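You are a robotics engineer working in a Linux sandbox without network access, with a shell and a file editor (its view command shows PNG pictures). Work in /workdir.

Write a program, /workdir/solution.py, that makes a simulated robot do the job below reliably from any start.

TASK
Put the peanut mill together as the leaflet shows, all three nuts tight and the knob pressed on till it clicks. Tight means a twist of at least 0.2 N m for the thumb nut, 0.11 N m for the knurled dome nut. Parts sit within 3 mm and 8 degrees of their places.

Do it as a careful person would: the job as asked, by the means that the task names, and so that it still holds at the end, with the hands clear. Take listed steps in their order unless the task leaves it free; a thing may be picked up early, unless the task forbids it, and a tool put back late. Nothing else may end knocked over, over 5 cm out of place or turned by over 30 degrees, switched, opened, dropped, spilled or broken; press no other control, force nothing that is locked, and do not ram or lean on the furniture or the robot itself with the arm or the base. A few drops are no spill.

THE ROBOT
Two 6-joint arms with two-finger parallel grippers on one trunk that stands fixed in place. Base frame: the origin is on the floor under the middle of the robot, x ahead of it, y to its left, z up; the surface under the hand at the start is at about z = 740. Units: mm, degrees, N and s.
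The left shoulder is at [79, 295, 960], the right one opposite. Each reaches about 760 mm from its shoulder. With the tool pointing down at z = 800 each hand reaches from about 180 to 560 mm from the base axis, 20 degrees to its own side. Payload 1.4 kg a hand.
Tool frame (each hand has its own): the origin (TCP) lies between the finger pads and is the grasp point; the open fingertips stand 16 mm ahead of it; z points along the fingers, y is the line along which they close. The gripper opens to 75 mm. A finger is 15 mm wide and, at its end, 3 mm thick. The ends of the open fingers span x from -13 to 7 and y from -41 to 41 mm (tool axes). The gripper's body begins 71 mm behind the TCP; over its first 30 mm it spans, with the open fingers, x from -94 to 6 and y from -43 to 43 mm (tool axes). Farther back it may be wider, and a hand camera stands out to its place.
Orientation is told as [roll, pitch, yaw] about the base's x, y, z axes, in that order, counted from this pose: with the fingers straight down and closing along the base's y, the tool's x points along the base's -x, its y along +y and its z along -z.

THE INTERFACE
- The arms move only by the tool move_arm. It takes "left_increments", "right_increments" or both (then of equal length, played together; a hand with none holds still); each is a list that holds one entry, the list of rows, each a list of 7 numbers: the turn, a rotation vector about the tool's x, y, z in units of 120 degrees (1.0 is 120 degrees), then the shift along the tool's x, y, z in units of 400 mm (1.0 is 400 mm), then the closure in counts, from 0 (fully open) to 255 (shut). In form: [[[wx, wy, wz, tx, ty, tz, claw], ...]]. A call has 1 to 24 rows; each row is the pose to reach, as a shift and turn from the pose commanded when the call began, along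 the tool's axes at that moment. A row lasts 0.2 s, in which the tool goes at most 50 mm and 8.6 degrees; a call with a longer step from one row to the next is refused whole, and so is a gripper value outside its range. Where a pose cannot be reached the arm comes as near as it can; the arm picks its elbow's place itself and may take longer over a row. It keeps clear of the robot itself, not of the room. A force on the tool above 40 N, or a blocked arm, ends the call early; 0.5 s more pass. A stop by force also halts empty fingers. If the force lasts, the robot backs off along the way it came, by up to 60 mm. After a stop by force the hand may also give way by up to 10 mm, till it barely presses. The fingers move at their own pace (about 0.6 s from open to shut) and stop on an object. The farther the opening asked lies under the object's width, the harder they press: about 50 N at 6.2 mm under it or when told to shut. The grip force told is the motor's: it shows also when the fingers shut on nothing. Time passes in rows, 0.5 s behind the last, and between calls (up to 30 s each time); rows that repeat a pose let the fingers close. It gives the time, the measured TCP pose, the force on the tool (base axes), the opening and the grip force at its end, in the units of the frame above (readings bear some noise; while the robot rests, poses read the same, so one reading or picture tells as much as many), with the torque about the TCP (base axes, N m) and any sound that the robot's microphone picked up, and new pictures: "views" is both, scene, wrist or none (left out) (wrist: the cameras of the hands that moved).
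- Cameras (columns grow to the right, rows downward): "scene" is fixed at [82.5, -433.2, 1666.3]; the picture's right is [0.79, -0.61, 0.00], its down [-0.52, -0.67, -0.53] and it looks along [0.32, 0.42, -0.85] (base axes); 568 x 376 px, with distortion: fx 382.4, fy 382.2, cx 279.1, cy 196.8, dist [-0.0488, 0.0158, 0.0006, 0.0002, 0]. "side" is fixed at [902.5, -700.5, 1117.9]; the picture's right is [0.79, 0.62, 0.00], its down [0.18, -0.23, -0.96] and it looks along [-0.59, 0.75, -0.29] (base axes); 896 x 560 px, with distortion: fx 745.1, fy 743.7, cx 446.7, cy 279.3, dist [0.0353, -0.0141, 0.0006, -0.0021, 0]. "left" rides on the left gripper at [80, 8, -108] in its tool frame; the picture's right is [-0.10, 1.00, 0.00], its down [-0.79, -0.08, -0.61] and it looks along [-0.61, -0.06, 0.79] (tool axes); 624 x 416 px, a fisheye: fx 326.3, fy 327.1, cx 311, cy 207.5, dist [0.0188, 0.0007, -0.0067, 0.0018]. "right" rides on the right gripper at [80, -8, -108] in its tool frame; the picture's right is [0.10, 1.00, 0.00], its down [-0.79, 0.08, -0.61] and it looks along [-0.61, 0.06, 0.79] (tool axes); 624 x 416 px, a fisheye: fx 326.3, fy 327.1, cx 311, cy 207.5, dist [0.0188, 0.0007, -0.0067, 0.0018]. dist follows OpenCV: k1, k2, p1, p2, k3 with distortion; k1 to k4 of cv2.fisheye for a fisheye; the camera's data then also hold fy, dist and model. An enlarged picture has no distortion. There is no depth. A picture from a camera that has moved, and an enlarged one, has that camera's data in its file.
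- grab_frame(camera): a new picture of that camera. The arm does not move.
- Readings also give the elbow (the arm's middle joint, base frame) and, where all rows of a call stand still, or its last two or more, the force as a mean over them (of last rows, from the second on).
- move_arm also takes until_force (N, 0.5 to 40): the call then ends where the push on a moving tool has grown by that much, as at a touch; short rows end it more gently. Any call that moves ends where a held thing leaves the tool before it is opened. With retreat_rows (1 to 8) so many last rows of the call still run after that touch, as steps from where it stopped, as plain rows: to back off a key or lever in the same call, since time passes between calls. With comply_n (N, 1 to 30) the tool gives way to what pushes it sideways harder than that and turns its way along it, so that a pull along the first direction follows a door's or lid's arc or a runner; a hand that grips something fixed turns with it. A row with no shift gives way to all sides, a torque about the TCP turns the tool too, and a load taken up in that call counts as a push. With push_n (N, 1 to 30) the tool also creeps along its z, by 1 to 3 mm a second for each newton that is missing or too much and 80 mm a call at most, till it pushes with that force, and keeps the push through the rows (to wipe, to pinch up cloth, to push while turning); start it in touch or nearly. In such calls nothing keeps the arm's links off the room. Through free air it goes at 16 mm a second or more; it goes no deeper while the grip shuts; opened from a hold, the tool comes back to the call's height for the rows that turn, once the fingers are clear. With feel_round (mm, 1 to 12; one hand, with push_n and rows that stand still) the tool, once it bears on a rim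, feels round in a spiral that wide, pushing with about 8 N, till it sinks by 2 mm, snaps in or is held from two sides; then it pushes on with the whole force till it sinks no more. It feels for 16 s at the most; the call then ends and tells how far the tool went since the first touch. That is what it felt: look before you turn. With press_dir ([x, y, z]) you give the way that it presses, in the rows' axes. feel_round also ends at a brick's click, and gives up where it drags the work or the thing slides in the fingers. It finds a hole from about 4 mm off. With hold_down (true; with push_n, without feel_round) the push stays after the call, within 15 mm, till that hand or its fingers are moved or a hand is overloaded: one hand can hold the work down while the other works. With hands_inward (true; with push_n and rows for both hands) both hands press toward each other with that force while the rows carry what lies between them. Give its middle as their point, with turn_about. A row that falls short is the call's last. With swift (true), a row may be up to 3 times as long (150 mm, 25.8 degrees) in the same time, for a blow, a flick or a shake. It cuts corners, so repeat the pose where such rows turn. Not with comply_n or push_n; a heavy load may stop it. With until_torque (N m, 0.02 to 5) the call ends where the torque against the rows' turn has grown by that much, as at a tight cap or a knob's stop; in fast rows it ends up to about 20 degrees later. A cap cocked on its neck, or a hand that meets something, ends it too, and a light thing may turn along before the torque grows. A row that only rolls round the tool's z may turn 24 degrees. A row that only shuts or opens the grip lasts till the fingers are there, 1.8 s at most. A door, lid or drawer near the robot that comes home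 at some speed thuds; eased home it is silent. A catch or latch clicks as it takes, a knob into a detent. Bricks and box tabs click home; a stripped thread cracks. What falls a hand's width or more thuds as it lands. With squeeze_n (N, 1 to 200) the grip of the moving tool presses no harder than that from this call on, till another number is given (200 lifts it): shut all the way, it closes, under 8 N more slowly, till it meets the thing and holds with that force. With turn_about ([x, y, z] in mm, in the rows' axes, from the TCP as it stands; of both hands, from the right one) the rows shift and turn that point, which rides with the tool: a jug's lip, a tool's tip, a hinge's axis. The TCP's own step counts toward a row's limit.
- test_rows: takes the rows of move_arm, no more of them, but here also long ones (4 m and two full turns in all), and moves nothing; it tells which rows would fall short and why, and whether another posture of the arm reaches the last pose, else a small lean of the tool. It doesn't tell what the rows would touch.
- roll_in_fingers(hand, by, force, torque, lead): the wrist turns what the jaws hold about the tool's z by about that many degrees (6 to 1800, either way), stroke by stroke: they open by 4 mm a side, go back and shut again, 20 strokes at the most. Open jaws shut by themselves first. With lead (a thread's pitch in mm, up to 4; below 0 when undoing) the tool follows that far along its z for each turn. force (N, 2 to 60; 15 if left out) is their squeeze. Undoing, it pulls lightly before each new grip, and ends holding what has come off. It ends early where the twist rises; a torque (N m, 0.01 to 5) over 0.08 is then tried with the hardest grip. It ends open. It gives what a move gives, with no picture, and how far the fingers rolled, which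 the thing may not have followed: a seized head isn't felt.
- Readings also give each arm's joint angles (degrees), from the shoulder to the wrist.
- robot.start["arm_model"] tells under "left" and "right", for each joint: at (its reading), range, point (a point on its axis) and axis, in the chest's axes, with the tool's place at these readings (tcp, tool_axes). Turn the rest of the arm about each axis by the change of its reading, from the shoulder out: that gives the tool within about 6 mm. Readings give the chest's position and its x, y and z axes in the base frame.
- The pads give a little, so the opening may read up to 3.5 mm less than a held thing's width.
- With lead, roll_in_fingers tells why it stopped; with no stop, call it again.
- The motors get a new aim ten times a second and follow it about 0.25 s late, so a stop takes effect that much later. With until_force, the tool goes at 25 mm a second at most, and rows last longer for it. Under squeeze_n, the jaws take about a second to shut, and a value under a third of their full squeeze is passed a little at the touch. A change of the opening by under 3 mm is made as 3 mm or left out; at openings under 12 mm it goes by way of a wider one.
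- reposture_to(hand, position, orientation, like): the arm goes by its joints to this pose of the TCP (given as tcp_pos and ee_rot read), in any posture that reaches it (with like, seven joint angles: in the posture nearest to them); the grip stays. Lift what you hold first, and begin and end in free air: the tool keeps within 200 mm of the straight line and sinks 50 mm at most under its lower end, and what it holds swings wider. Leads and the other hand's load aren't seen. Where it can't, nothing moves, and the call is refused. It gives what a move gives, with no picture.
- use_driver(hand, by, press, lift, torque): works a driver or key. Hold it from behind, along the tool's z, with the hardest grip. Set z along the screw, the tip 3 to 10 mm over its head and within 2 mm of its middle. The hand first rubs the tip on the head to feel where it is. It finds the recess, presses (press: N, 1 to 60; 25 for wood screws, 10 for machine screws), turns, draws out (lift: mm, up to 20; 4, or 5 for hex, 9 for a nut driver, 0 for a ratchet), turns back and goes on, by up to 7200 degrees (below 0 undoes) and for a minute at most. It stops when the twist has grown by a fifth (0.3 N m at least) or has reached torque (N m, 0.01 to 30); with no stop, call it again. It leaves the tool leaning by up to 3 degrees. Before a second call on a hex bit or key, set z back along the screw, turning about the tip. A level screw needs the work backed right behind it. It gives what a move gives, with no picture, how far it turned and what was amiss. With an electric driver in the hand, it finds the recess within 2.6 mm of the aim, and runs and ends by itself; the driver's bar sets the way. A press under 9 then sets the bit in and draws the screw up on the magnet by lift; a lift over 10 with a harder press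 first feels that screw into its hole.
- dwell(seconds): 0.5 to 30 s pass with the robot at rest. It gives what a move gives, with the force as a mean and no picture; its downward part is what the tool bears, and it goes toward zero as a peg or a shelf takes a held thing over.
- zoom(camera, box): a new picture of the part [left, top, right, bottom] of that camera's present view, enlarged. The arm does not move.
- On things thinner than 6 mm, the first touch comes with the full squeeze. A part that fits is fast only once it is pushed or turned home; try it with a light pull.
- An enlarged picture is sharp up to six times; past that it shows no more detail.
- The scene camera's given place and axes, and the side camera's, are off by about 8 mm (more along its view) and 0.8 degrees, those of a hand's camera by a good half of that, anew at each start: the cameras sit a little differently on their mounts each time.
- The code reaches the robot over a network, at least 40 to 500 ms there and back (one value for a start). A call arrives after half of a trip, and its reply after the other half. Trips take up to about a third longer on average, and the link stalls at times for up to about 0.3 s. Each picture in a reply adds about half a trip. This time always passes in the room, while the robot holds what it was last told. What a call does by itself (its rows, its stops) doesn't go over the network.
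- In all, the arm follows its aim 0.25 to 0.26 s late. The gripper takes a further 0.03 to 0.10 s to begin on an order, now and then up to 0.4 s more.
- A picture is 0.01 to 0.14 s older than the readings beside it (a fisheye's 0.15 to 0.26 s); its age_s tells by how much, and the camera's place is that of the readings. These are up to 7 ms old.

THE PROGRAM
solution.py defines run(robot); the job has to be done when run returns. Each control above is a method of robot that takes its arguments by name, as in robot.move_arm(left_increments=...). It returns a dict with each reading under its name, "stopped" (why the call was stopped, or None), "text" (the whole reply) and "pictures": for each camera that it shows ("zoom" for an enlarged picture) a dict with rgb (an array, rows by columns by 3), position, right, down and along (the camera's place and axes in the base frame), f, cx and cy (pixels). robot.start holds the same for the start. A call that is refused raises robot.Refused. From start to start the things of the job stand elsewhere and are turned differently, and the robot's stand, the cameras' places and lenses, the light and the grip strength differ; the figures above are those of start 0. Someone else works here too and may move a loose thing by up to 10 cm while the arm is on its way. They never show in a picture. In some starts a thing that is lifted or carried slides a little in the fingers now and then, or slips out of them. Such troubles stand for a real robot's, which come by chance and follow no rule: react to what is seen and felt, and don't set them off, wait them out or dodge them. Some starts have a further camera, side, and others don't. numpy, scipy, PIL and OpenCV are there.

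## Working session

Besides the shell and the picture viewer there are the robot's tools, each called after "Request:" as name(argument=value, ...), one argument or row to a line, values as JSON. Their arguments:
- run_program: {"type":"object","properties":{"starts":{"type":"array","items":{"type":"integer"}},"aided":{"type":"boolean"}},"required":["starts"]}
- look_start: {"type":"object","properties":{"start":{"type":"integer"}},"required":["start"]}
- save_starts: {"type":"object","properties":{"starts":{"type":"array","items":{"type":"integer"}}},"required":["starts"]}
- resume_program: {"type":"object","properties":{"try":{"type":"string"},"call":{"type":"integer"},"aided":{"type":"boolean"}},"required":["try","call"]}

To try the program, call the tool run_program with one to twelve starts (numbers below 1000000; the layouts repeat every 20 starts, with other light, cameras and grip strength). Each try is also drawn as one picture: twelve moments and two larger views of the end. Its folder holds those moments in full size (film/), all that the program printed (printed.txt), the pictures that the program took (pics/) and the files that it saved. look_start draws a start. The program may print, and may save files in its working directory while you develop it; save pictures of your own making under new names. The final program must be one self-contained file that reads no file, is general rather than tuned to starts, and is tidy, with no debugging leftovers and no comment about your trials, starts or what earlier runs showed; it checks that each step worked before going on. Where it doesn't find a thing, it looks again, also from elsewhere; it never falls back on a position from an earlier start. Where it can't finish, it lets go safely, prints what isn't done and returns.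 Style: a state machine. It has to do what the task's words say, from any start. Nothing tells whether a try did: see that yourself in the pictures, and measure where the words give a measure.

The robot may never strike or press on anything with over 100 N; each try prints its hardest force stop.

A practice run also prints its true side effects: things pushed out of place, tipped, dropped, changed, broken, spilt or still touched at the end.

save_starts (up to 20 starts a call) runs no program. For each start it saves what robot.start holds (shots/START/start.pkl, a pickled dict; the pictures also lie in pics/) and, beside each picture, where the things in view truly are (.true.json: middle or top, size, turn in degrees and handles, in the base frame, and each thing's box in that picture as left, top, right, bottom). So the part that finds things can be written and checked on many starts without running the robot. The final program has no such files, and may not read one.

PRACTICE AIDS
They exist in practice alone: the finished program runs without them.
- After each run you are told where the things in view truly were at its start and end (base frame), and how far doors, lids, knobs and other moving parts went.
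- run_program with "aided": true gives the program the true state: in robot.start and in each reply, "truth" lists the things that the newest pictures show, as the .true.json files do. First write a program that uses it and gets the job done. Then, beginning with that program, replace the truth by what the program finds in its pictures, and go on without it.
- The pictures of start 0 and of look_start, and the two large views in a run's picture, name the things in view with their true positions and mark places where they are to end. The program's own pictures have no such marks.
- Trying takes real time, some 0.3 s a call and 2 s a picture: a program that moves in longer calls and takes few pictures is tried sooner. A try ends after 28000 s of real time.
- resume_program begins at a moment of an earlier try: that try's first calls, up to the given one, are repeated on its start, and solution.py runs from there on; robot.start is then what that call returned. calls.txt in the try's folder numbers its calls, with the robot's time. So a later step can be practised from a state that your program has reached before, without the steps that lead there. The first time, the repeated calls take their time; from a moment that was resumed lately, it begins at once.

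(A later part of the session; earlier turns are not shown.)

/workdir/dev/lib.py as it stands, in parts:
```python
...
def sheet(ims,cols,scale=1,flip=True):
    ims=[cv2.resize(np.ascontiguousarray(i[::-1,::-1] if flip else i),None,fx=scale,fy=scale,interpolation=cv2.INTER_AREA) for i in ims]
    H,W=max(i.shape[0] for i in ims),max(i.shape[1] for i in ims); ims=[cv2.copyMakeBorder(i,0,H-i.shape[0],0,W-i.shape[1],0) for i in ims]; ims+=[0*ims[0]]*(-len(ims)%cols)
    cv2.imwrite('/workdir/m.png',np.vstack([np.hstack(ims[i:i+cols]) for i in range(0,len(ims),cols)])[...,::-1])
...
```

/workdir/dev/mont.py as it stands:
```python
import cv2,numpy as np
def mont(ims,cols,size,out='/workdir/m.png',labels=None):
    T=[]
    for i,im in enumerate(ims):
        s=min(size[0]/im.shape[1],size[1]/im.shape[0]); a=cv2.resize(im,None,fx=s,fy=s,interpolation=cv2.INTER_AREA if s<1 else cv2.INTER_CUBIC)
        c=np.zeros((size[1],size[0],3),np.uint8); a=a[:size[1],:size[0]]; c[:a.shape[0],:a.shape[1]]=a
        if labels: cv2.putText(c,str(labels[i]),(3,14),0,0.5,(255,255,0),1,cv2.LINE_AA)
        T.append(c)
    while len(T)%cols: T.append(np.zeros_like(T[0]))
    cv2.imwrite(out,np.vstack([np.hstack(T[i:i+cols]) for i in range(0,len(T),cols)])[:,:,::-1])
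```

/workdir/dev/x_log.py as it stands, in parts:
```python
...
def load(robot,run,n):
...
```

```bash
cd /workdir/dev; cat src/k_fasten.py; cat x_stop.py x_log.py x_common.py
```

```text
# ----------------------------------------------------------------------------
# Screwing and pressing.
# ----------------------------------------------------------------------------


class Screwing:
    """Runs a thumb nut down its thread, stroke by stroke: the hand swings round the nut's axis."""

    PITCH = 1.25
    TORQUE = 0.36  # N m, safely over the 0.2 that count as tight

    def __init__(self, scene, arm, thing, beside=()):
        self.scene, self.arm, self.thing, self.hold = scene, arm, thing, HOLDS[thing.kind]
        self.opening, obstacles = self.hold.opening(14), [*scene.obstacles(arm, thing), *beside]
        self.score, self.tilt, self.first, self.last = max(self.arcs(obstacles), default=(0, 0, 0, 0))
        self.yaw = (self.first + self.last) / 2

    def tool(self, yaw, tilt=None, sink=0.0):
        return shifted(self.hold.tool(yaw, tilt or self.tilt), self.thing.T[:3, 3] - UP * sink)

    def arcs(self, obstacles):
        """The strokes that the arm has room for: (score, tilt, first yaw, last yaw)."""
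        yaws = heading(self.thing.T[:3, 3] - self.arm.shoulder) + np.arange(70, -71, -10) * DEG
        for tilt in np.array([14, 20, 26, 32, 40]) * DEG:
            poses = [self.tool(yaw, tilt, self.thing.lift) for yaw in yaws]
            ease = [comfort(self.arm, T) * (self.scene.clearance(self.arm, T, obstacles, self.opening) > 0.5) for T in poses]
            for a, b in combinations(range(len(yaws)), 2):
                if b - a > 5 and min(ease[a:b + 1]) > 0:
                    yield (b - a) * min(ease[a:b + 1]) ** 2 * (1 - tilt), tilt, yaws[a], yaws[b]

    def look(self):
        Gauge(self.scene, [self.arm], self.thing.middle, 60)

    def swing(self, yaw, step, force=0.0, **options):
        yaws = self.yaw + (yaw - self.yaw) * eased(abs(yaw - self.yaw) / step)
        stopped = self.arm.play([self.arm.bearing(self.tool(a), -force * UP) for a in yaws], **options)
        self.yaw = yaw + wrap(heading(self.arm.T[:, 1]) - np.pi / 2 - yaw) if stopped else yaw
        return stopped

    def regrip(self, squeeze, look):
        self.arm.jaws(self.opening)
        self.swing(self.first, 16 * DEG, swift=True)
        if look:
            self.look()
        if norm(self.arm.miss(self.tool(self.first))[3:]) > 2:
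            self.arm.settle(self.tool(self.first), 1.5, 1.5, 3 * DEG, tries=3)
        grip_on(self.arm, self.hold, self.thing.name, squeeze)

    def spin(self, stroke):
        """One quick stroke with a light grip. Returns whether the nut seemed to hold back."""
        self.regrip(14, look=stroke % 6 == 5)
        stopped = self.swing(self.last, 7.5 * DEG, 1.0 if stroke < 3 else 0.3, until_torque=0.12)
        way = min(self.PITCH * (self.first - self.yaw) / (2 * np.pi), self.thing.lift)
        self.thing.lift, self.thing.T = self.thing.lift - way, shifted(self.thing.T, -way * UP)
        return stopped

    def wrench(self):
        """One slow stroke with the hardest grip. Returns whether it reached the torque."""
        self.regrip(200, look=False)
        return self.swing(self.first - 36 * DEG, 1.7 * DEG, until_torque=self.TORQUE)

    def tighten(self):
        return self.wrench() and self.wrench()

    def run(self):
        if not self.score:
            raise Trouble(f"there is no room to turn the {self.thing.name}")
        self.arm.jaws(self.opening)
        self.scene.travel(self.arm, backed(self.tool(self.yaw), 45))
        self.look()
        self.arm.settle(self.tool(self.yaw), 1.0, 1.5, 2 * DEG, step=10, tries=3)
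        turns = self.thing.lift / self.PITCH + 4
        for stroke in range(int(turns * 2 * np.pi / (self.first - self.last))):
            if (self.spin(stroke) or self.thing.lift == 0) and self.tighten():
                return release(self.arm)
        raise Trouble(f"the {self.thing.name} does not get tight")


class DomeScrewing(Screwing):
    """The crank's small hexagon slips at about 0.1 N m, so the hand also leans on the nut to brake the shaft."""

    PITCH = 1.0
    TORQUE = 0.14  # N m, over the 0.11 that count as tight
    LIMIT = 0.24

    def wrench(self, torque=TORQUE):
        self.regrip(200, look=False)
        force = min(24, *(self.arm.strength(self.tool(yaw)) for yaw in (self.first, self.first - 60 * DEG)))
        self.arm.glide(self.arm.bearing(self.tool(self.yaw), -force * UP), 6)
        reached = self.swing(self.first - 60 * DEG, 2.8 * DEG, force, until_torque=torque)
        if not reached:
            self.arm.line(self.tool(self.yaw), 8)
        return reached

    def tighten(self):
        if not self.wrench():
            return False
        for _ in range(3):
            self.wrench(self.LIMIT)
        return True


def pin_grips(scene, arm, tilts, turn=0.0):
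    """The ways to hold the crank's pin, or the knob on it, through a turn: (comfort, yaw, tilt)."""
    crank, knob = scene.things["crank"], scene.things["knob"]
    hold = HOLDS["knob" if knob.fitted else "pin"]
    swing = about(crank.T[:3, 3], rz(turn))
    before, after = scene.obstacles(arm), scene.obstacles(arm, crank, knob)
    for yaw, tilt in product(np.arange(-100, 101, 10) * DEG, np.array(tilts) * DEG):
        poses = [backed(pin_tool(scene, yaw, tilt), d) for d in (0, 20, 45)]
        ease = comfort(arm, *poses, *(swing @ poses))
        if ease > 0.1 and all(min(scene.clearance(arm, T, before, hold.opening(22)),
                                  scene.clearance(arm, swing @ T, after, hold.opening(22))) > 2 for T in poses):
            yield ease, yaw, tilt


def pin_tool(scene, yaw, tilt):
    hold = HOLDS["knob" if scene.things["knob"].fitted else "pin"]
    return shifted(hold.tool(yaw, tilt), seat_pose(scene, scene.things["knob"])[:3, 3])


def take_pin(scene, arm, yaw, tilt):
    """Takes hold of the crank's pin, or of the knob on it."""
    hold = HOLDS["knob" if scene.things["knob"].fitted else "pin"]
    arm.jaws(hold.opening(22))
    scene.travel(arm, backed(pin_tool(scene, yaw, tilt), 45))
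    Gauge(scene, [arm], scene.things["crank"].middle, 70)
    arm.settle(pin_tool(scene, yaw, tilt), 1.2, 1.5, 2 * DEG, step=10, tries=4)
    grip_on(arm, hold, "crank's handle")


def find_crank(scene):
    """Measures with both cameras which way the crank points."""
    crank, knob = scene.things["crank"], scene.things["knob"]
    hub = crank.T[:3, 3]
    for arm in scene.arms:
        look_from(scene, arm, hub, -arm.side * 40 * DEG, 60 * DEG, 300)
    views, others = Gauge(scene, scene.arms, hub, 100).views, scene.bodies(crank, knob)
    poses = [pose(rz(yaw * DEG) @ ry(2 * DEG), hub) for yaw in range(0, 360, 4)]
    score, T = hunt(views, crank.shape, search(views, crank.shape, poses, 2, 1.6, others)[0][1], 4, (3.5, 2), others)
    if score < 0.6:
        raise Trouble("the crank does not show on the shaft")
    crank.T = T
    if knob.fitted:
        knob.T = T @ pose(p=[PIN_X, 0, SEATS["knob"].z + knob.lift])


def crank_turn(scene, side):
    """The turn that is missing till the crank points along the stand, to the left (1) or the right (-1)."""
    return wrap(heading(side * scene.stand.T[:, 0]) - heading(scene.things["crank"].T[:, 0]))


def turn_crank(scene, side, tolerance):
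    for _ in range(6):
        find_crank(scene)
        missing = crank_turn(scene, side)
        if abs(missing) < tolerance:
            return
        scene.park()
        options = [(4 * share + 2 * ease, missing * share, arm, yaw, tilt) for share, arm in product((1, 0.6, 0.3), scene.arms)
                   for ease, yaw, tilt in pin_grips(scene, arm, (30, 45), missing * share)]
        if not options:
            break
        _, turn, arm, yaw, tilt = max(options, key=lambda option: option[0])
        take_pin(scene, arm, yaw, tilt)
        hub, start = scene.things["crank"].T[:3, 3], pin_tool(scene, yaw, tilt)
        arm.follow([about(hub, rz(turn * t)) @ start for t in eased(abs(turn) / (4 * DEG))])
        arm.settle(about(hub, rz(turn)) @ start, 2, 4, 4 * DEG, tries=2)
        release(arm, 18)
    raise Trouble("the crank does not line up with the stand")


def crank_hand(scene):
    """The arm that is farther from the mill; the crank is to point its way."""
    return max(scene.arms, key=lambda arm: norm(arm.shoulder - scene.stand.middle))


def tighten_nut(scene, nut):
    scene.park()
    max((Screwing(scene, arm, nut) for arm in scene.arms), key=lambda screwing: screwing.score).run()


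def tighten_dome(scene, dome):
    """The shaft turns freely, so one hand holds the crank while the nearer one turns the nut."""
    helper = crank_hand(scene)
    turn_crank(scene, helper.side, 25 * DEG)
    scene.park()
    inward, options = heading(-scene.things["crank"].T[:, 0]), []
    for ease, yaw, tilt in pin_grips(scene, helper, (60, 70, 80)):
        if abs(wrap(yaw - inward)) < 42 * DEG:
            body = arm_body(helper, pin_tool(scene, yaw, tilt), 16)
            options.append((DomeScrewing(scene, scene.other(helper), dome, [body]).score + min(2 * ease, 1), yaw, tilt))
    if not options:
        raise Trouble("no hand can hold the crank")
    take_pin(scene, helper, *max(options)[1:])
    DomeScrewing(scene, scene.other(helper), dome).run()
    scene.travel(scene.other(helper), rest_pose(scene.other(helper)))
    release(helper, 18)


def press_knob(scene, knob):
    """Presses ever harder, with the hand steep, where the wrist gives least, till the knob clicks."""
    scene.park()
    options = [(2 * ease - 5 * tilt - abs(wrap(yaw - heading(knob.middle - arm.shoulder))), arm, yaw, tilt)
               for arm in scene.arms for ease, yaw, tilt in pin_grips(scene, arm, range(10, 41, 5))]
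    if not options:
        raise Trouble("no hand can press the knob")
    _, arm, yaw, tilt = max(options, key=lambda option: option[0])
    take_pin(scene, arm, yaw, tilt)
    goal = arm.T
    for force in range(6, 31, 3):
        here = shifted(goal, UP * (arm.T - goal)[2, 3])
        if force < arm.strength(here):
            arm.glide(arm.bearing(here, -force * UP), 4)
        else:
            way = (arm.bearing(here, -20 * UP) - arm.bearing(here, -12 * UP))[:3, 3]
            arm.play([arm.command] * 8, push_n=force, press_dir=unit(way @ arm.command[:3, :3]).tolist())
        if scene.clicked or (goal - arm.T)[2, 3] > 24:
            break
    arm.line(shifted(goal, 2 * UP), 8)
    release(arm, 18)
    if not scene.clicked:
        raise Trouble("the knob did not click")
STOP=lambda j,n: j.attempt>3
import zlib
_run=run; STOP=globals().get('STOP'); SAVE=globals().get('SAVE',0)
def tr(t): return brief(TAP.truth.get(t.name))
def att(T): return f"lean {angle_between(T[:3,2],UP)/DEG:.0f} yaw {heading(T[:,0])/DEG:.0f}"
def pack(v):
    p=dict(v.picture); p['rgb']=cv2.imencode('.jpg',p['rgb'],[1,95])[1]
    return dict(pic=p,T=v.frame.T,mount=v.mount,masked=not v.hands,hands=[([k for k in range(80) if k in OPEN and gripper_shape(k) is h][0],f.T) for h,f in v.hands])
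OPEN=set()
@after(globals(),'snap')
def _(r,sc,*a,**k): OPEN.update(round(x.opening) for x in sc.arms); r.T0=r.frame.T.copy()
def dump(name,views,**k):
    V=[dict(pack(v),T=v.T0) for v in views]
    pickle.dump(dict(views=V,truth=TAP.truth,things={n:t.T for n,t in JOB.scene.things.items()},**k),open(f'{TAP.n:04d}_{name}.pkl','wb'))
def save():
    sc=JOB.scene; g=JOB.grasp
    pickle.dump(dict(n=TAP.n,truth=TAP.truth,things={n:{k:v for k,v in vars(t).items() if k!='shape'} for n,t in sc.things.items()},
      arms=[{k:(v.name if isinstance(v,Thing) else vars(v) if isinstance(v,Hold) else v) for k,v in vars(a).items() if k not in('robot','reply','lens')} for a in sc.arms],lens=[{**a.lens,'rgb':None} for a in sc.arms],
      job=(JOB.calibrated,JOB.positioned,JOB.aligned),grasp=g and {**vars(g),'arm':g.arm.name,'hold':vars(g.hold)}),open(f'state_{TAP.n}.pkl','wb'))
for _s in State:
    if _s.name in('DONE','CHOOSE'): continue
    def _w(self,f=getattr(Job,_s.name.lower()),n=_s.name):
        if STOP and STOP(self,n): raise SystemExit
        note('==',n,self.part and self.part.name,'t',round(TAP.time),'cpu',round(time.process_time())); save()
        try: return f(self)
        except self.troubles as e: note('TROUBLE',e); print(TAP.n,end=' '); raise
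    setattr(Job,_s.name.lower(),_w)
@after(globals(),'survey')
def _(r,sc,a,*x): dump('survey_'+a.name,r.views)
@after(globals(),'measure')
def _(r,views,kind,point,others):
    m=apply(r[1],SHAPES[kind].middle); c=[t for t in TAP.truth.values() if NAMES.get(t['name'])==kind]; t=min(c,key=lambda t:norm(t['centre']-m),default=None)
    note('measure',kind,round(r[0],2),m.round(),att(r[1]),'|',brief(t)); dump('measure_'+kind,views,kind=kind,point=point,result=r)
@after(globals(),'plan_grasp')
def _(g,sc,t,*x): note('plan',t.name,g.arm.name,'score',round(g.score,1),'open',g.opening,'tilt',round(angle_between(g.tool[:3,2],-UP)/DEG),'q',(g.arm.joints_for(t.T@g.tool)/DEG).round(),'rest',g.rest,'' if g.stopover is None else 'STOPOVER '+att(g.stopover))
@after(globals(),'locate_stand')
def _(r,sc,*a,**k): note('stand',round(agreement(TAP.matches),2),sc.stand.T[:2,3],att(sc.stand.T),'|',tr(sc.stand))
@after(Sighting,'__init__')
def _(r,s,*a): note('sighting',round(s.agreement,2),s.stand_pose()[:3,3])
@after(globals(),'grip_on')
def _(r,a,h,n,*x):
    if not x: note('grip',n,a.opening)
@after(Job,'fasten')
def _(r,j): t=[p for p in j.parts if p.done][-1]; note('DONE',t.name,tr(t))
def load(robot,run,n):
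    S=pickle.load(open(f'/workdir/runs/{run}/state_{n}.pkl','rb')); TAP.n=n; TAP.truth={**S['truth'],**TAP.truth}
    TAP.start={**robot.start,'pictures':{h:{**l,'rgb':np.zeros((416,624,3),np.uint8)} for h,l in zip(('left','right'),S['lens'])}}
    job=Job(TAP); sc=job.scene; job.calibrated,job.positioned,job.aligned=S['job']
    for name,d in S['things'].items(): vars(sc.things[name]).update(d)
    for a,d in zip(sc.arms,S['arms']): vars(a).update(d); a.held=a.held and sc.things[a.held]; a.hold=a.hold and Hold(**a.hold)
    if g:=S['grasp']: job.grasp=Grasp(**{**g,'arm':sc.arms[g['arm']=='right'],'hold':Hold(**g['hold'])})
    if sc.boards[1].T is not None: sc.charted()
    if MOCK: robot.adopt(sc,S['truth'])
    return job
def run(robot):
    global JOB
    try:
        Tap(robot); R=globals().get('RESUME',{}).get(START); JOB=load(robot,*R) if R else Job(TAP); JOB.run()
    except SystemExit: pass
    except Exception: print(''.join(traceback.format_exc().splitlines(True)[-7:]))
    print('calls',TAP.n,'cpu',round(time.process_time()))
if MOCK:
    ERROR_MEAN[:]=0; STIFFNESS*=3
    def _near(kind,p): return min([t['T'] for t in TAP.r.things if t['kind']==kind],key=lambda T:norm(T[:3,3]-p))
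    def calibrate_camera(*a): pass
    def calibrate_arms(arms,S): return _near('stand',0)
    def stand_near(v,p,r): return 0.5,_near('stand',0)
    def information(*a): return np.eye(6)
    def find_board(v,b,s): b.T=_near(b.name,0)
    def suspects(sc,c,t): return [apply(_near(t.kind,[500,300*(1 if 'left' in t.name else -1),740]),t.shape.middle)]
    def measure(v,kind,p,*a): return 0.9,_near(kind,p)
    def search(views,shape,poses,*a,**k):
        T=poses[len(poses)//2]; return [(1,_near('crank',0) if shape is SHAPES['crank'] and len(poses)>50 else T)]
import os,pickle,time,sys,traceback
cv2.setNumThreads(1); MOCK=globals().get('MOCK')
np.set_printoptions(precision=2,suppress=True,linewidth=190,legacy='1.25')
START=int(os.getcwd().split('start')[-1].split('_')[0]) if 'start' in os.getcwd() else -1
NAMES={'mill stand':'stand','catch cup':'cup','mill deck':'deck','burr ring':'ring','burr shaft':'shaft','feed auger':'auger','seal ring':'seal','mill hopper':'hopper','hopper lid':'lid','crank spacer':'spacer','mill crank':'crank','thumb nut':'nut','knurled dome nut':'dome','crank knob':'knob','burr board':'left board','crank board':'right board'}
class Tap:
    """wraps robot: counts calls, keeps truth"""
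    def __init__(s,robot):
        global TAP; TAP=s
        s.r=robot; s.start=robot.start; s.Refused=robot.Refused; s.n=0; s.truth={}; s.time=0; s.log=open('calls.log','w'); s.out=open('notes.log','w'); s.data=[]; s.take(robot.start)
    def take(s,r):
        s.time=r.get('time_s',s.time)
        for t in r.get('truth') or []:
            n=NAMES.get(t['name'],t['name'])
            if n=='board': n='left board' if 'burr' in t['name'] else 'right board'
            if n=='nut': n='left nut' if t['centre'][1]>s.mid(r) else 'right nut'
            s.truth[n]=t
    def mid(s,r):
        for t in list(r['truth'])+list(s.truth.values()):
            if t['name']=='mill stand': return t['centre'][1]
        return 0
    def __getattr__(s,k):
        def f(**kw):
            r=getattr(s.r,k)(**kw); s.n+=1; s.take(r)
            extra=[l for l in r['text'].split('\n') if not l.startswith(('left_','right_','chest','time_s','left joints','right joints'))]
            h='left' if 'left_increments' in kw or kw.get('hand')=='left' else 'right'
            if k not in('zoom','grab_frame','test_rows'):
                who=[f.name for f in traceback.extract_stack()[:-1] if f.name not in('play','glide','logged','f')][-3:]
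                print(s.n,r.get('time_s'),h[0],'>'.join(who),*[len(b[0]) if 'incr' in a else f'{a}={b}' for a,b in kw.items()],r[h+'_tcp_pos'],r[h+'_ee_rot'],'F',r[h+'_contact_force'],'M',r[h+'_moment'],r[h+'_opening'],r[h+'_grasp_force'],r['stopped'] or '',' / '.join(extra),file=s.log,flush=True)
                if any(extra): note('TEXT',r['stopped'],extra)
            s.extra=extra
            return r
        return f
def note(*a):
    for f in(TAP.out,TAP.log): print('#',TAP.n,*a,file=f,flush=True)
def true_pose(t):
    sh=SHAPES[NAMES[t['name']]]; R=rz(t['yaw']*DEG); c=np.array(t['centre'])-R@sh.middle; c[2]=t['foot_top_z'][0]; return pose(R,c)
def brief(t): return f"{t['centre']} yaw {t['yaw']} tilt {t['tilt']} z {t['foot_top_z']}".replace('.0','') if t else ''
def overlay(name,matches):
    ims=[]
    for v in {id(m.view):m.view for m in matches}.values():
        im=(255*(v.rgb/255)**0.75).astype(np.uint8)
        for m in matches:
            if m.view is v:
                W,_,_,tr=m.residuals(0.3)
                for u,t in zip(v.project(W),tr): cv2.circle(im,(int(u[0]*16),int(u[1]*16)),12,(0,255,255) if t>0.4 else (255,0,255),-1,cv2.LINE_AA,4)
        ims.append(cv2.copyMakeBorder(im[::-1,::-1],0,max(0,624-im.shape[0]),0,0,0)[:624])
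    if ims: cv2.imwrite(name+'.jpg',np.hstack(ims)[...,::-1])
def after(owner,name):
    def deco(g):
        f=owner[name] if isinstance(owner,dict) else getattr(owner,name)
        def logged(*a,**k):
            r=f(*a,**k); g(r,*a,**k); return r
        owner.__setitem__(name,logged) if isinstance(owner,dict) else setattr(owner,name,logged)
    return deco
@after(Arm,'play')
def _(r,a,*x,**k): TAP.data.append((TAP.n,a.name,a.command,a.read,a.force,a.moment))
@after(globals(),'fit')
def _(r,*x,**k): TAP.matches=r
@after(globals(),'close_look')
def _(r,sc,a,t): overlay(f'{TAP.n:04d}_pre_{t.kind}',TAP.matches); note('close',t.name,round(agreement(TAP.matches),2),t.middle,brief(TAP.truth.get(t.name)))
@after(Gauge,'__init__')
def _(r,g,sc,arms,*x,**k):
    a=g.arm; overlay(f'{TAP.n:04d}_{a.held.kind if a.held else "look"}',TAP.matches); out=[]
    if a.held:
        T=a.T@a.grip; out=['rel',(T-seat_pose(sc,a.held))[:3,3],'lean',T[:2,2]/DEG,'yaw',round(wrap(heading(T[:,0])-heading(sc.stand.T[:,0]),np.pi)/DEG,1),brief(TAP.truth.get(a.held.name))]
    note('gauge',' '.join(f'{t.kind[:3]}{v:.2f}'.replace('0.','.') for t,v in g.agreement.items() if v),'bias',(a.T-inv(a.bias)@a.T)[:3,3].round(1),round(norm(rotvec(a.bias[:3,:3]))/DEG,1),*out)
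@after(globals(),'seated')
def _(r,sc,a,t,*x): overlay(f'{TAP.n:04d}_seated_{t.kind}',TAP.matches); note('seated',t.name,r,round(agreement(TAP.matches),2),(t.T-seat_pose(sc,t))[:3,3],t.T[:2,2]/DEG,brief(TAP.truth.get(t.name)))
def add_boards(sc,truth):
    for n,p,o in(('left board','seal',[-62,-85,0]),('right board','spacer',[-20,-105,0])):
        if n not in sc.things: t=truth[p]; R=rz(t['yaw']*DEG); sc.things[n]=Thing(n,n); sc.things[n].T=pose(R,np.r_[t['centre'][:2],740]-R@o)
if MOCK:
    def adjust(*a): pass
    def agreement(m,f=None): return 0.9
```

```bash
cd /workdir/dev; cat lib.py cl.sh show.py ed.py; wc -l mock.py
```

```text
import glob,sys,pickle,time,os
sys.path.insert(0,'/workdir/dev')
for _f in sorted(glob.glob('/workdir/dev/src/*.py')): exec(compile(open(_f).read(),_f,'exec'))
from mont import mont
import kin
np.set_printoptions(precision=2,suppress=True,linewidth=190)
NAMES={'mill stand':'stand','catch cup':'cup','mill deck':'deck','burr ring':'ring','burr shaft':'shaft','feed auger':'auger','seal ring':'seal','mill hopper':'hopper','hopper lid':'lid','crank spacer':'spacer','mill crank':'crank','thumb nut':'nut','knurled dome nut':'dome','crank knob':'knob','burr board':'left board','crank board':'right board'}
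def true_things(truth):
    out=[]
    for t in truth:
        n=NAMES.get(t['name'])
        if n in SHAPES and t['tilt']==0:
            R=rz(t['yaw']*DEG); c=np.array(t['centre'])-R@SHAPES[n].middle; c[2]=t['foot_top_z'][0]
            out.append((n,pose(R,c)))
    return out
def draw(view,items,scale=1,others=()):
    im=cv2.resize(view.rgb,None,fx=scale,fy=scale,interpolation=cv2.INTER_CUBIC) if scale!=1 else view.rgb.copy()
    for shape,T in items:
        P,_=view.outline(shape,T,others)
        for u in (view.project(apply(T,P))+0.5)*scale-0.5: cv2.circle(im,(int(u[0]*16),int(u[1]*16)),14,(0,255,255),-1,cv2.LINE_AA,4)
    return im
def true_views(run):
    L=pickle.load(open(f'/workdir/runs/{run}/log.pkl','rb')); C=pickle.load(open(f'/workdir/runs/{run}/cams2.pkl','rb'))[1]; out=[]
    for l in L:
        if l['kind']=='pic' and l['cam'] in('left','right'):
            c=min(C,key=lambda c:norm(c['C'][:3,3]-l['position']))
            if norm(c['C'][:3,3]-l['position'])<3: v=View(l,Frame(c['Ct'])); v.tag=l['tag']; v.h=l['cam']; out.append(v)
    return out,list({(t['name'],tuple(t['centre'])):t for l in L for t in (l.get('truth') or [])}.values())
def load_survey(n):
    D=pickle.load(open(f'/workdir/runs/018_start{n}/survey.pkl','rb'))
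    def un(d):
        v=View(d['pic'],Frame(d['T']),d['mount']); v.hands=[(gripper_shape(75),v.frame),(gripper_shape(75),Frame(d['other']))]; return v
    for k in list(D):
        if k in('left','right'): D[k]=[un(d) for d in D[k]]
        elif k[0]=='first': D[k]=un(D[k])
    return D
SURVEYS=[20,22,23,25,27,28,29,30,32,33,38,39]
def sheet(ims,cols,scale=1,flip=True):
    ims=[cv2.resize(np.ascontiguousarray(i[::-1,::-1] if flip else i),None,fx=scale,fy=scale,interpolation=cv2.INTER_AREA) for i in ims]
    H,W=max(i.shape[0] for i in ims),max(i.shape[1] for i in ims); ims=[cv2.copyMakeBorder(i,0,H-i.shape[0],0,W-i.shape[1],0) for i in ims]; ims+=[0*ims[0]]*(-len(ims)%cols)
    cv2.imwrite('/workdir/m.png',np.vstack([np.hstack(ims[i:i+cols]) for i in range(0,len(ims),cols)])[...,::-1])
def unpack(d):
    p=dict(d['pic']); p['rgb']=cv2.imdecode(p['rgb'],1); v=View(p,Frame(d['T']),d['mount']); v.hands=[(gripper_shape(o),v.frame if i==0 else Frame(T)) for i,(o,T) in enumerate(d['hands'])]
    return mask_hands(v) if d['masked'] else v
def load_dump(f):
    D=pickle.load(open(f,'rb')); D['views']=[unpack(d) for d in D['views']]; return D
class Rb:
    def __init__(s,n=0): s.start=pickle.load(open(f'/workdir/shots/{n%20}/start.pkl','rb'))
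def load_state(f):
    S=pickle.load(open(f,'rb')); sc=Scene(Rb())
    for name,d in S['things'].items(): vars(sc.things[name]).update(d)
    for a,d in zip(sc.arms,S['arms']): vars(a).update(d); a.held=a.held and sc.things[a.held]; a.hold=a.hold and Hold(**a.hold)
    if S['job'][1]: sc.charted()
    sc.truth=S['truth']; return sc
cv2.setNumThreads(1)
def scatter(x,y,lx,ly,S=260):
    im=np.full((S,S,3),255,np.uint8)
    for k in range(5): im[min(k*S//4,S-1)]=im[:,min(k*S//4,S-1)]=100 if k%2==0 else 210
    for a,b in zip(x,y): cv2.circle(im,(int((a/lx+1)*S/2),int((1-b/ly)*S/2)),1,(0,0,200),-1)
    return im
#!/bin/bash
# cl.sh RUN START FROM TO [n] : calls (or notes only)
f=/workdir/runs/0$1_start$2/calls.log
if [ "$5" = n ]; then awk -v a=$3 -v b=$4 '$1=="#" && $2>=a && $2<=b' $f | grep -v " stand 0\|FASTEN\| DONE \|== CHECK\|== INSERT" | sed -E 's/gauge .* ([a-z]{3}[.0-9]+) bias \[[^]]*\] [0-9.]+/g \1/'
else awk -v a=$3 -v b=$4 '$1!="#" && $1>=a && $1<=b' $f; fi | sed -E 's/  */ /g; s/\[ /[/g; s/, /,/g; s/; the commanded pose is now the measured one//g' | cut -c1-200
import sys,cv2; sys.path.insert(0,'/workdir/dev')
from mont import mont
cols,w,h=map(int,sys.argv[1:4]); F=sys.argv[4:]
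mont([cv2.imread(f)[...,::-1] for f in F],cols,(w,h),labels=[f.replace('runs/','')[-34:] for f in F])
def path(f): return '/workdir/dev/'+(f if f.startswith(('x_','mock','lib','t')) else 'src/'+f).removesuffix('.py')+'.py'
def sub(f,a,b,n=1):
    s=open(path(f)).read(); assert a in s,(f,a); open(path(f),'w').write(s.replace(a,b) if n==0 else s.replace(a,b,n))
def cut(f,a,b,new):
    s=open(path(f)).read(); i=s.index(a); j=s.index(b,i) if b else len(s); open(path(f),'w').write(s[:i]+new+s[j:])
87 mock.py
```

```bash
cd /workdir; ls runs/023_start62/ | grep -v state | tr '\n' ' ' | cut -c1-2500; echo; ls runs/023_start62/pics | tail -70 | grep png | tr '\n' ' '; cat runs/023_start62/pics/476_zoom.json 2>/dev/null | head -c 600
```

```text
0078_survey_left.pkl 0084_measure_seal.pkl 0090_measure_nut.pkl 0096_measure_deck.pkl 0102_measure_ring.pkl 0108_measure_shaft.pkl 0114_measure_cup.pkl 0120_measure_auger.pkl 0142_survey_right.pkl 0148_measure_hopper.pkl 0154_measure_spacer.pkl 0160_measure_lid.pkl 0166_measure_knob.pkl 0172_measure_nut.pkl 0178_measure_crank.pkl 0184_measure_dome.pkl 0220_pre_cup.jpg 0235_cup.jpg 0240_cup.jpg 0243_cup.jpg 0250_look.jpg 0250_seated_cup.jpg 0254_pre_deck.jpg 0275_deck.jpg 0281_deck.jpg 0287_deck.jpg 0293_deck.jpg 0301_deck.jpg 0307_deck.jpg 0313_deck.jpg 0322_deck.jpg 0328_deck.jpg 0334_deck.jpg 0347_look.jpg 0347_seated_deck.jpg 0352_look.jpg 0354_look.jpg 0354_seated_deck.jpg 0358_pre_ring.jpg 0373_ring.jpg 0379_ring.jpg 0385_ring.jpg 0391_ring.jpg 0402_ring.jpg 0412_look.jpg 0412_seated_ring.jpg 0416_pre_shaft.jpg 0430_shaft.jpg 0437_shaft.jpg 0445_shaft.jpg 0454_look.jpg 0454_seated_shaft.jpg 0459_pre_auger.jpg 0476_auger.jpg 0482_auger.jpg 0488_auger.jpg 0494_auger.jpg 0518_auger.jpg 0524_auger.jpg 0530_auger.jpg 0539_auger.jpg 0545_auger.jpg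 0551_auger.jpg 0560_auger.jpg 0569_auger.jpg 0575_auger.jpg 0581_auger.jpg 0590_auger.jpg 0596_auger.jpg 0608_auger.jpg 0614_auger.jpg 0620_auger.jpg 0626_auger.jpg 0635_auger.jpg 0641_auger.jpg 0647_auger.jpg 0656_auger.jpg 0662_auger.jpg 0668_auger.jpg 0683_auger.jpg 0689_auger.jpg 0695_auger.jpg 0704_auger.jpg 0710_auger.jpg 0716_auger.jpg 0729_auger.jpg 0735_auger.jpg 0741_auger.jpg 0757_auger.jpg 0763_auger.jpg 0768_auger.jpg 0771_auger.jpg 0786_auger.jpg 0792_auger.jpg 0813_auger.jpg 0819_auger.jpg 0825_auger.jpg 0845_auger.jpg 0851_auger.jpg 0857_auger.jpg 0866_auger.jpg 0872_auger.jpg 0878_auger.jpg 0893_auger.jpg 0899_auger.jpg 0905_auger.jpg 0925_measure_auger.pkl 0929_pre_auger.jpg calls.log calls.txt film film.png notes.log pics printed.txt solution.py 

823_zoom.png 824_zoom.png 826_zoom.png 827_zoom.png 841_zoom.png 842_zoom.png 847_zoom.png 848_zoom.png 869_zoom.png 870_zoom.png 875_zoom.png 876_zoom.png 881_zoom.png 882_zoom.png 902_zoom.png 903_zoom.png 908_zoom.png 909_zoom.png 914_zoom.png 915_zoom.png 923_zoom.png 924_zoom.png 929_zoom.png 930_zoom.png 935_zoom.png 936_zoom.png 950_zoom.png 951_zoom.png 956_zoom.png 957_zoom.png 963_zoom.png 964_zoom.png 981_zoom.png 984_zoom.png 988_zoom.png {"position": [342.4, -230.6, 936.1], "right": [-0.8371, 0.538, -0.0988], "down": [-0.0739, 0.0677, 0.9949], "along": [0.542, 0.8402, -0.0169], "f": 705.8, "cx": 341.0, "cy": 550.8, "age_s": 0.17}
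```

```bash
cd /workdir/dev; for s in 62 65 73 66; do echo S$s; grep -n "auger" /workdir/runs/023_start$s/notes.log | head -8 | cut -c1-160; done; ls /workdir/runs/005_start13 /workdir/runs/008_start5 | head -30
```

```text
S62
21:# 120 measure auger 0.84 [554. 132. 754.] lean 89 yaw 18 | [568, 133, 750] yaw 5 tilt 90 z [736, 764]
106:# 454 == PICK auger t 703 cpu 112
107:# 454 plan auger left score 6.0 open 36.4 tilt 70 q [  -9.   57.   76.   34.   16. -105.] rest 0.0 
108:# 459 close auger 0.91 [559.42 126.23 753.78] [568, 133, 750] yaw 5 tilt 90 z [736, 764]
109:# 467 grip auger 19.8
110:# 468 == INSERT auger t 730 cpu 114
128:# 604 TROUBLE the auger does not go onto its seat
129:# 604 == RECOVER auger t 906 cpu 124
S65
21:# 121 measure auger 0.91 [520. 254. 763.] lean 1 yaw 11 | [529, 254, 764] yaw 106 tilt 0 z [749, 779]
98:# 445 == PICK auger t 676 cpu 98
99:# 445 plan auger left score 10.9 open 36.4 tilt 35 q [ -6.  36. 113.  -7.   0.  -2.] rest 0.0 
100:# 449 close auger 0.95 [515.4  256.3  764.18] [529, 254, 764] yaw 106 tilt 0 z [749, 779]
101:# 456 grip auger 19.2
102:# 457 == INSERT auger t 697 cpu 99
118:# 555 TROUBLE the auger does not go onto its seat
119:# 555 == RECOVER auger t 804 cpu 106
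S73
21:# 122 measure auger 0.88 [342. 190. 752.] lean 90 yaw -180 | [357, 189, 750] yaw 1 tilt 90 z [737, 763]
95:# 422 == PICK auger t 645 cpu 96
96:# 422 plan auger left score 2.8 open 26.4 tilt 70 q [ -2.  33. 127.  22.  20. -89.] rest 0.0 
97:# 427 close auger 0.87 [341.29 188.01 750.51] [357, 189, 750] yaw 1 tilt 90 z [737, 763]
98:# 432 grip auger 19.2
99:# 433 == INSERT auger t 668 cpu 98
105:# 479 == CHECK auger t 745 cpu 102
107:# 481 seated auger True 0.82 [ 0.15  0.11 -0.61] [-0.76 -0.95] [429, 0, 853] yaw -104 tilt 180 z [838, 868]
S66
21:# 120 measure auger 0.92 [453. 172. 764.] lean 1 yaw 101 | [459, 169, 764] yaw 172 tilt 0 z [749, 779]
106:# 505 == PICK auger t 938 cpu 123
107:# 505 plan auger left score 10.7 open 36.4 tilt 30 q [-18.  31. 120.  -3.   3.   4.] rest 0.0 
108:# 509 close auger 0.96 [450.35 173.7  764.06] [459, 169, 764] yaw 172 tilt 0 z [749, 779]
109:# 514 grip auger 19.6
110:# 515 == INSERT auger t 961 cpu 124
115:# 558 == CHECK auger t 1041 cpu 127
117:# 560 seated auger True 0.92 [-0.3  -0.09 -0.73] [0.53 1.36] [415, -29, 853] yaw 151 tilt 0 z [838, 868]
/workdir/runs/005_start13:
calls.txt
cams.pkl
film
film.png
log.pkl
pics
printed.txt
solution.py

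/workdir/runs/008_start5:
calls.txt
cams.pkl
cams2.pkl
film
film.png
log.pkl
pics
printed.txt
solution.py
```

```bash
cd /workdir; ls runs/023_start65/pics | grep png | awk -F_ '$1>455 && $1<500' | tr '\n' ' '; echo; ls runs/023_start66/pics | grep png | awk -F_ '$1>515 && $1<600' | tr '\n' ' '; echo;  ls runs/023_start62/pics | grep png | awk -F_ '$1>455 && $1<510' | tr '\n' ' '; ./dev/cl.sh 23 65 456 560 n | head -30
```

```text
459_zoom.png 469_zoom.png 472_zoom.png 473_zoom.png 478_zoom.png 479_zoom.png 490_zoom.png 491_zoom.png 495_zoom.png 
516_zoom.png 521_zoom.png 522_zoom.png 527_zoom.png 528_zoom.png 535_zoom.png 536_zoom.png 541_zoom.png 542_zoom.png 546_zoom.png 547_zoom.png 557_zoom.png 558_zoom.png 562_zoom.png 571_zoom.png 574_zoom.png 577_zoom.png 579_zoom.png 584_zoom.png 585_zoom.png 588_zoom.png 589_zoom.png 
456_zoom.png 457_zoom.png 462_zoom.png 472_zoom.png 475_zoom.png 476_zoom.png 483_zoom.png 484_zoom.png 491_zoom.png 492_zoom.png 500_zoom.png 501_zoom.png 507_zoom.png # 456 grip auger 19.2
# 464 g aug.76 rel [0.77 1.65 117.13] lean [-2.26 4.93] yaw 62.4 [455,-26,968] yaw 74 tilt 1 z [953,983]
# 469 g aug.88 rel [1.56 -0.09 96.18] lean [-0.28 -1.89] yaw 62.5 [455,-28,947] yaw 74 tilt 5 z [931,963]
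# 475 g aug.90 rel [-1.89 0.16 94.66] lean [1.34 -0.93] yaw 63.1 [452,-28,946] yaw 74 tilt 4 z [930,962]
# 481 g aug.91 rel [-0.35 3.31 98.88] lean [13.89 -15.17] yaw 65.4 [454,-28,949] yaw 73 tilt 2 z [934,965]
# 488 g aug.87 rel [1.9 0.22 99.37] lean [-0.5 1.86] yaw 60.2 [451,-26,952] yaw 71 tilt 18 z [933,970]
# 492 g aug.89 rel [1.42 -0.75 99.11] lean [1.76 1.65] yaw 59.2 [451,-27,952] yaw 73 tilt 17 z [934,971]
# 497 g aug.89 rel [1.16 0.9 97.56] lean [1.84 0.25] yaw 61.7 [450,-25,951] yaw 76 tilt 17 z [933,969]
# 508 g aug.87 rel [-0.45 -2.2 97.9 ] lean [0.19 0.1 ] yaw 61.5 [448,-28,951] yaw 76 tilt 18 z [933,969]
# 512 g aug.89 rel [0.35 -0.23 97.86] lean [1.51 0.1 ] yaw 62.0 [449,-27,951] yaw 77 tilt 18 z [933,969]
# 517 g aug.89 rel [0.88 0.53 97.73] lean [0.38 -0.18] yaw 62.1 [449,-26,951] yaw 77 tilt 20 z [933,969]
# 525 g aug.89 rel [0.8 -0.09 99.02] lean [-0.74 0.51] yaw 61.9 [449,-27,952] yaw 77 tilt 20 z [934,970]
# 535 g aug.89 rel [1.05 0.47 100.01] lean [0.08 -0.53] yaw 62.1 [449,-26,953] yaw 78 tilt 19 z [935,971]
# 546 g aug.88 rel [1.28 1.03 98.52] lean [-0.22 -0.99] yaw 62.2 [449,-26,952] yaw 78 tilt 19 z [933,970]
# 551 g aug.88 rel [0.14 -0.73 95.12] lean [-0.6 0.32] yaw 62.6 [448,-27,949] yaw 79 tilt 20 z [931,968]
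# 555 TROUBLE the auger does not go onto its seat
# 555 == RECOVER auger t 804 cpu 106
# 559 g aug.68 rel [0.56 0.57 95.91] lean [-4.41 2.02] yaw 60.4 [452,-29,948] yaw 79 tilt 20 z [930,966]
```

```bash
cd /workdir; python3 - <<'E'
import cv2,numpy as np
F=['runs/023_start65/pics/472_zoom.png','runs/023_start65/pics/473_zoom.png','runs/023_start62/pics/483_zoom.png','runs/023_start62/pics/484_zoom.png','runs/023_start66/pics/527_zoom.png','runs/023_start66/pics/528_zoom.png']
ims=[cv2.resize((255*(cv2.imread(f)[::-1,::-1]/255)**0.7).astype(np.uint8),(500,500)) for f in F]
cv2.imwrite('m.png',np.vstack([np.hstack(ims[0::2]),np.hstack(ims[1::2])]))
E
```

```text
(no output)
```

View /workdir/m.png

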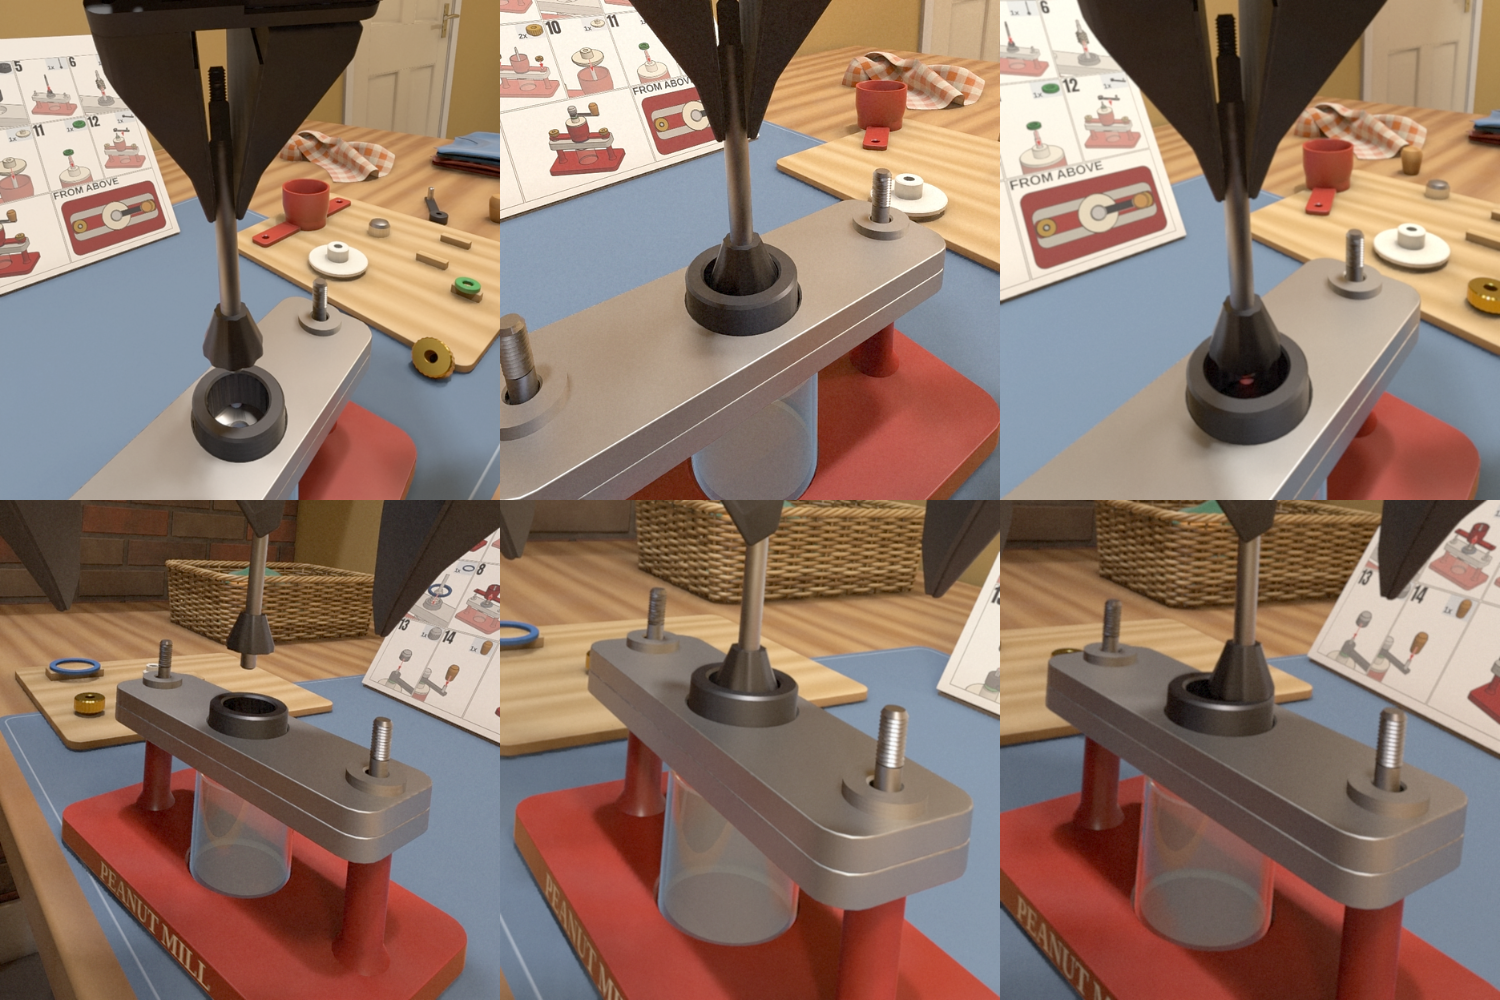

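```bash
cd /workdir/runs/023_start65; sed -n '1,3p;462,466p' calls.txt | cut -c1-150; ls pics/*.png | wc -l; grep -c "zoom\|grab" calls.txt; ls pics | grep png | sort -n | head -12 | tr '\n' ' '; grep -n "zoom\|grab" calls.txt | head -8 | cut -c1-60
```

```text
1 1.8 s move_arm
2 3.6 s move_arm
3 6.6 s move_arm
462 707.5 s move_arm
463 707.6 s zoom
464 707.7 s zoom
465 710.8 s move_arm
466 711.8 s move_arm
260
256
000_left.png 000_right.png 000_scene.png 000_side.png 006_zoom.png 008_zoom.png 010_zoom.png 014_left.png 017_zoom.png 021_zoom.png 024_zoom.png 028_zoom.png 5:5 8.1 s zoom
7:7 9.4 s zoom
9:9 10.7 s zoom
12:12 13.5 s grab_frame
15:15 17.0 s zoom
18:18 20.7 s zoom
21:21 24.1 s zoom
24:24 27.9 s zoom
```

```bash
cd /workdir/dev; cat >> lib.py <<'E'
def pic_file(run,call):
    "the picture taken by my call number"
    d=f'/workdir/runs/{run}'; C=[int(l.split()[0]) for l in open(d+'/calls.txt') if 'zoom' in l or 'grab' in l]
    F=sorted((f for f in os.listdir(d+'/pics') if f.endswith('png') and not f.startswith('000_')),key=lambda f:int(f.split('_')[0]))
    return d+'/pics/'+F[C.index(call)-(len(C)-len(F))]
def load_pic(run,call):
    import json
    f=pic_file(run,call); p=json.load(open(f[:-3]+'json')); p['rgb']=np.ascontiguousarray(cv2.imread(f)[...,::-1]); return p
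def bright(im,g=0.7): return (255*(im/255)**g).astype(np.uint8)
E
cat > t26.py <<'E'
from lib import *
ims=[cv2.resize(bright(load_pic(f'023_start{s}',c+k)['rgb']),(500,500)) for k in(-1,0) for s,c in((65,469),(65,481),(62,482))]
sheet(ims,3)
E
python3 t26.py
```

```text
(no output)
```

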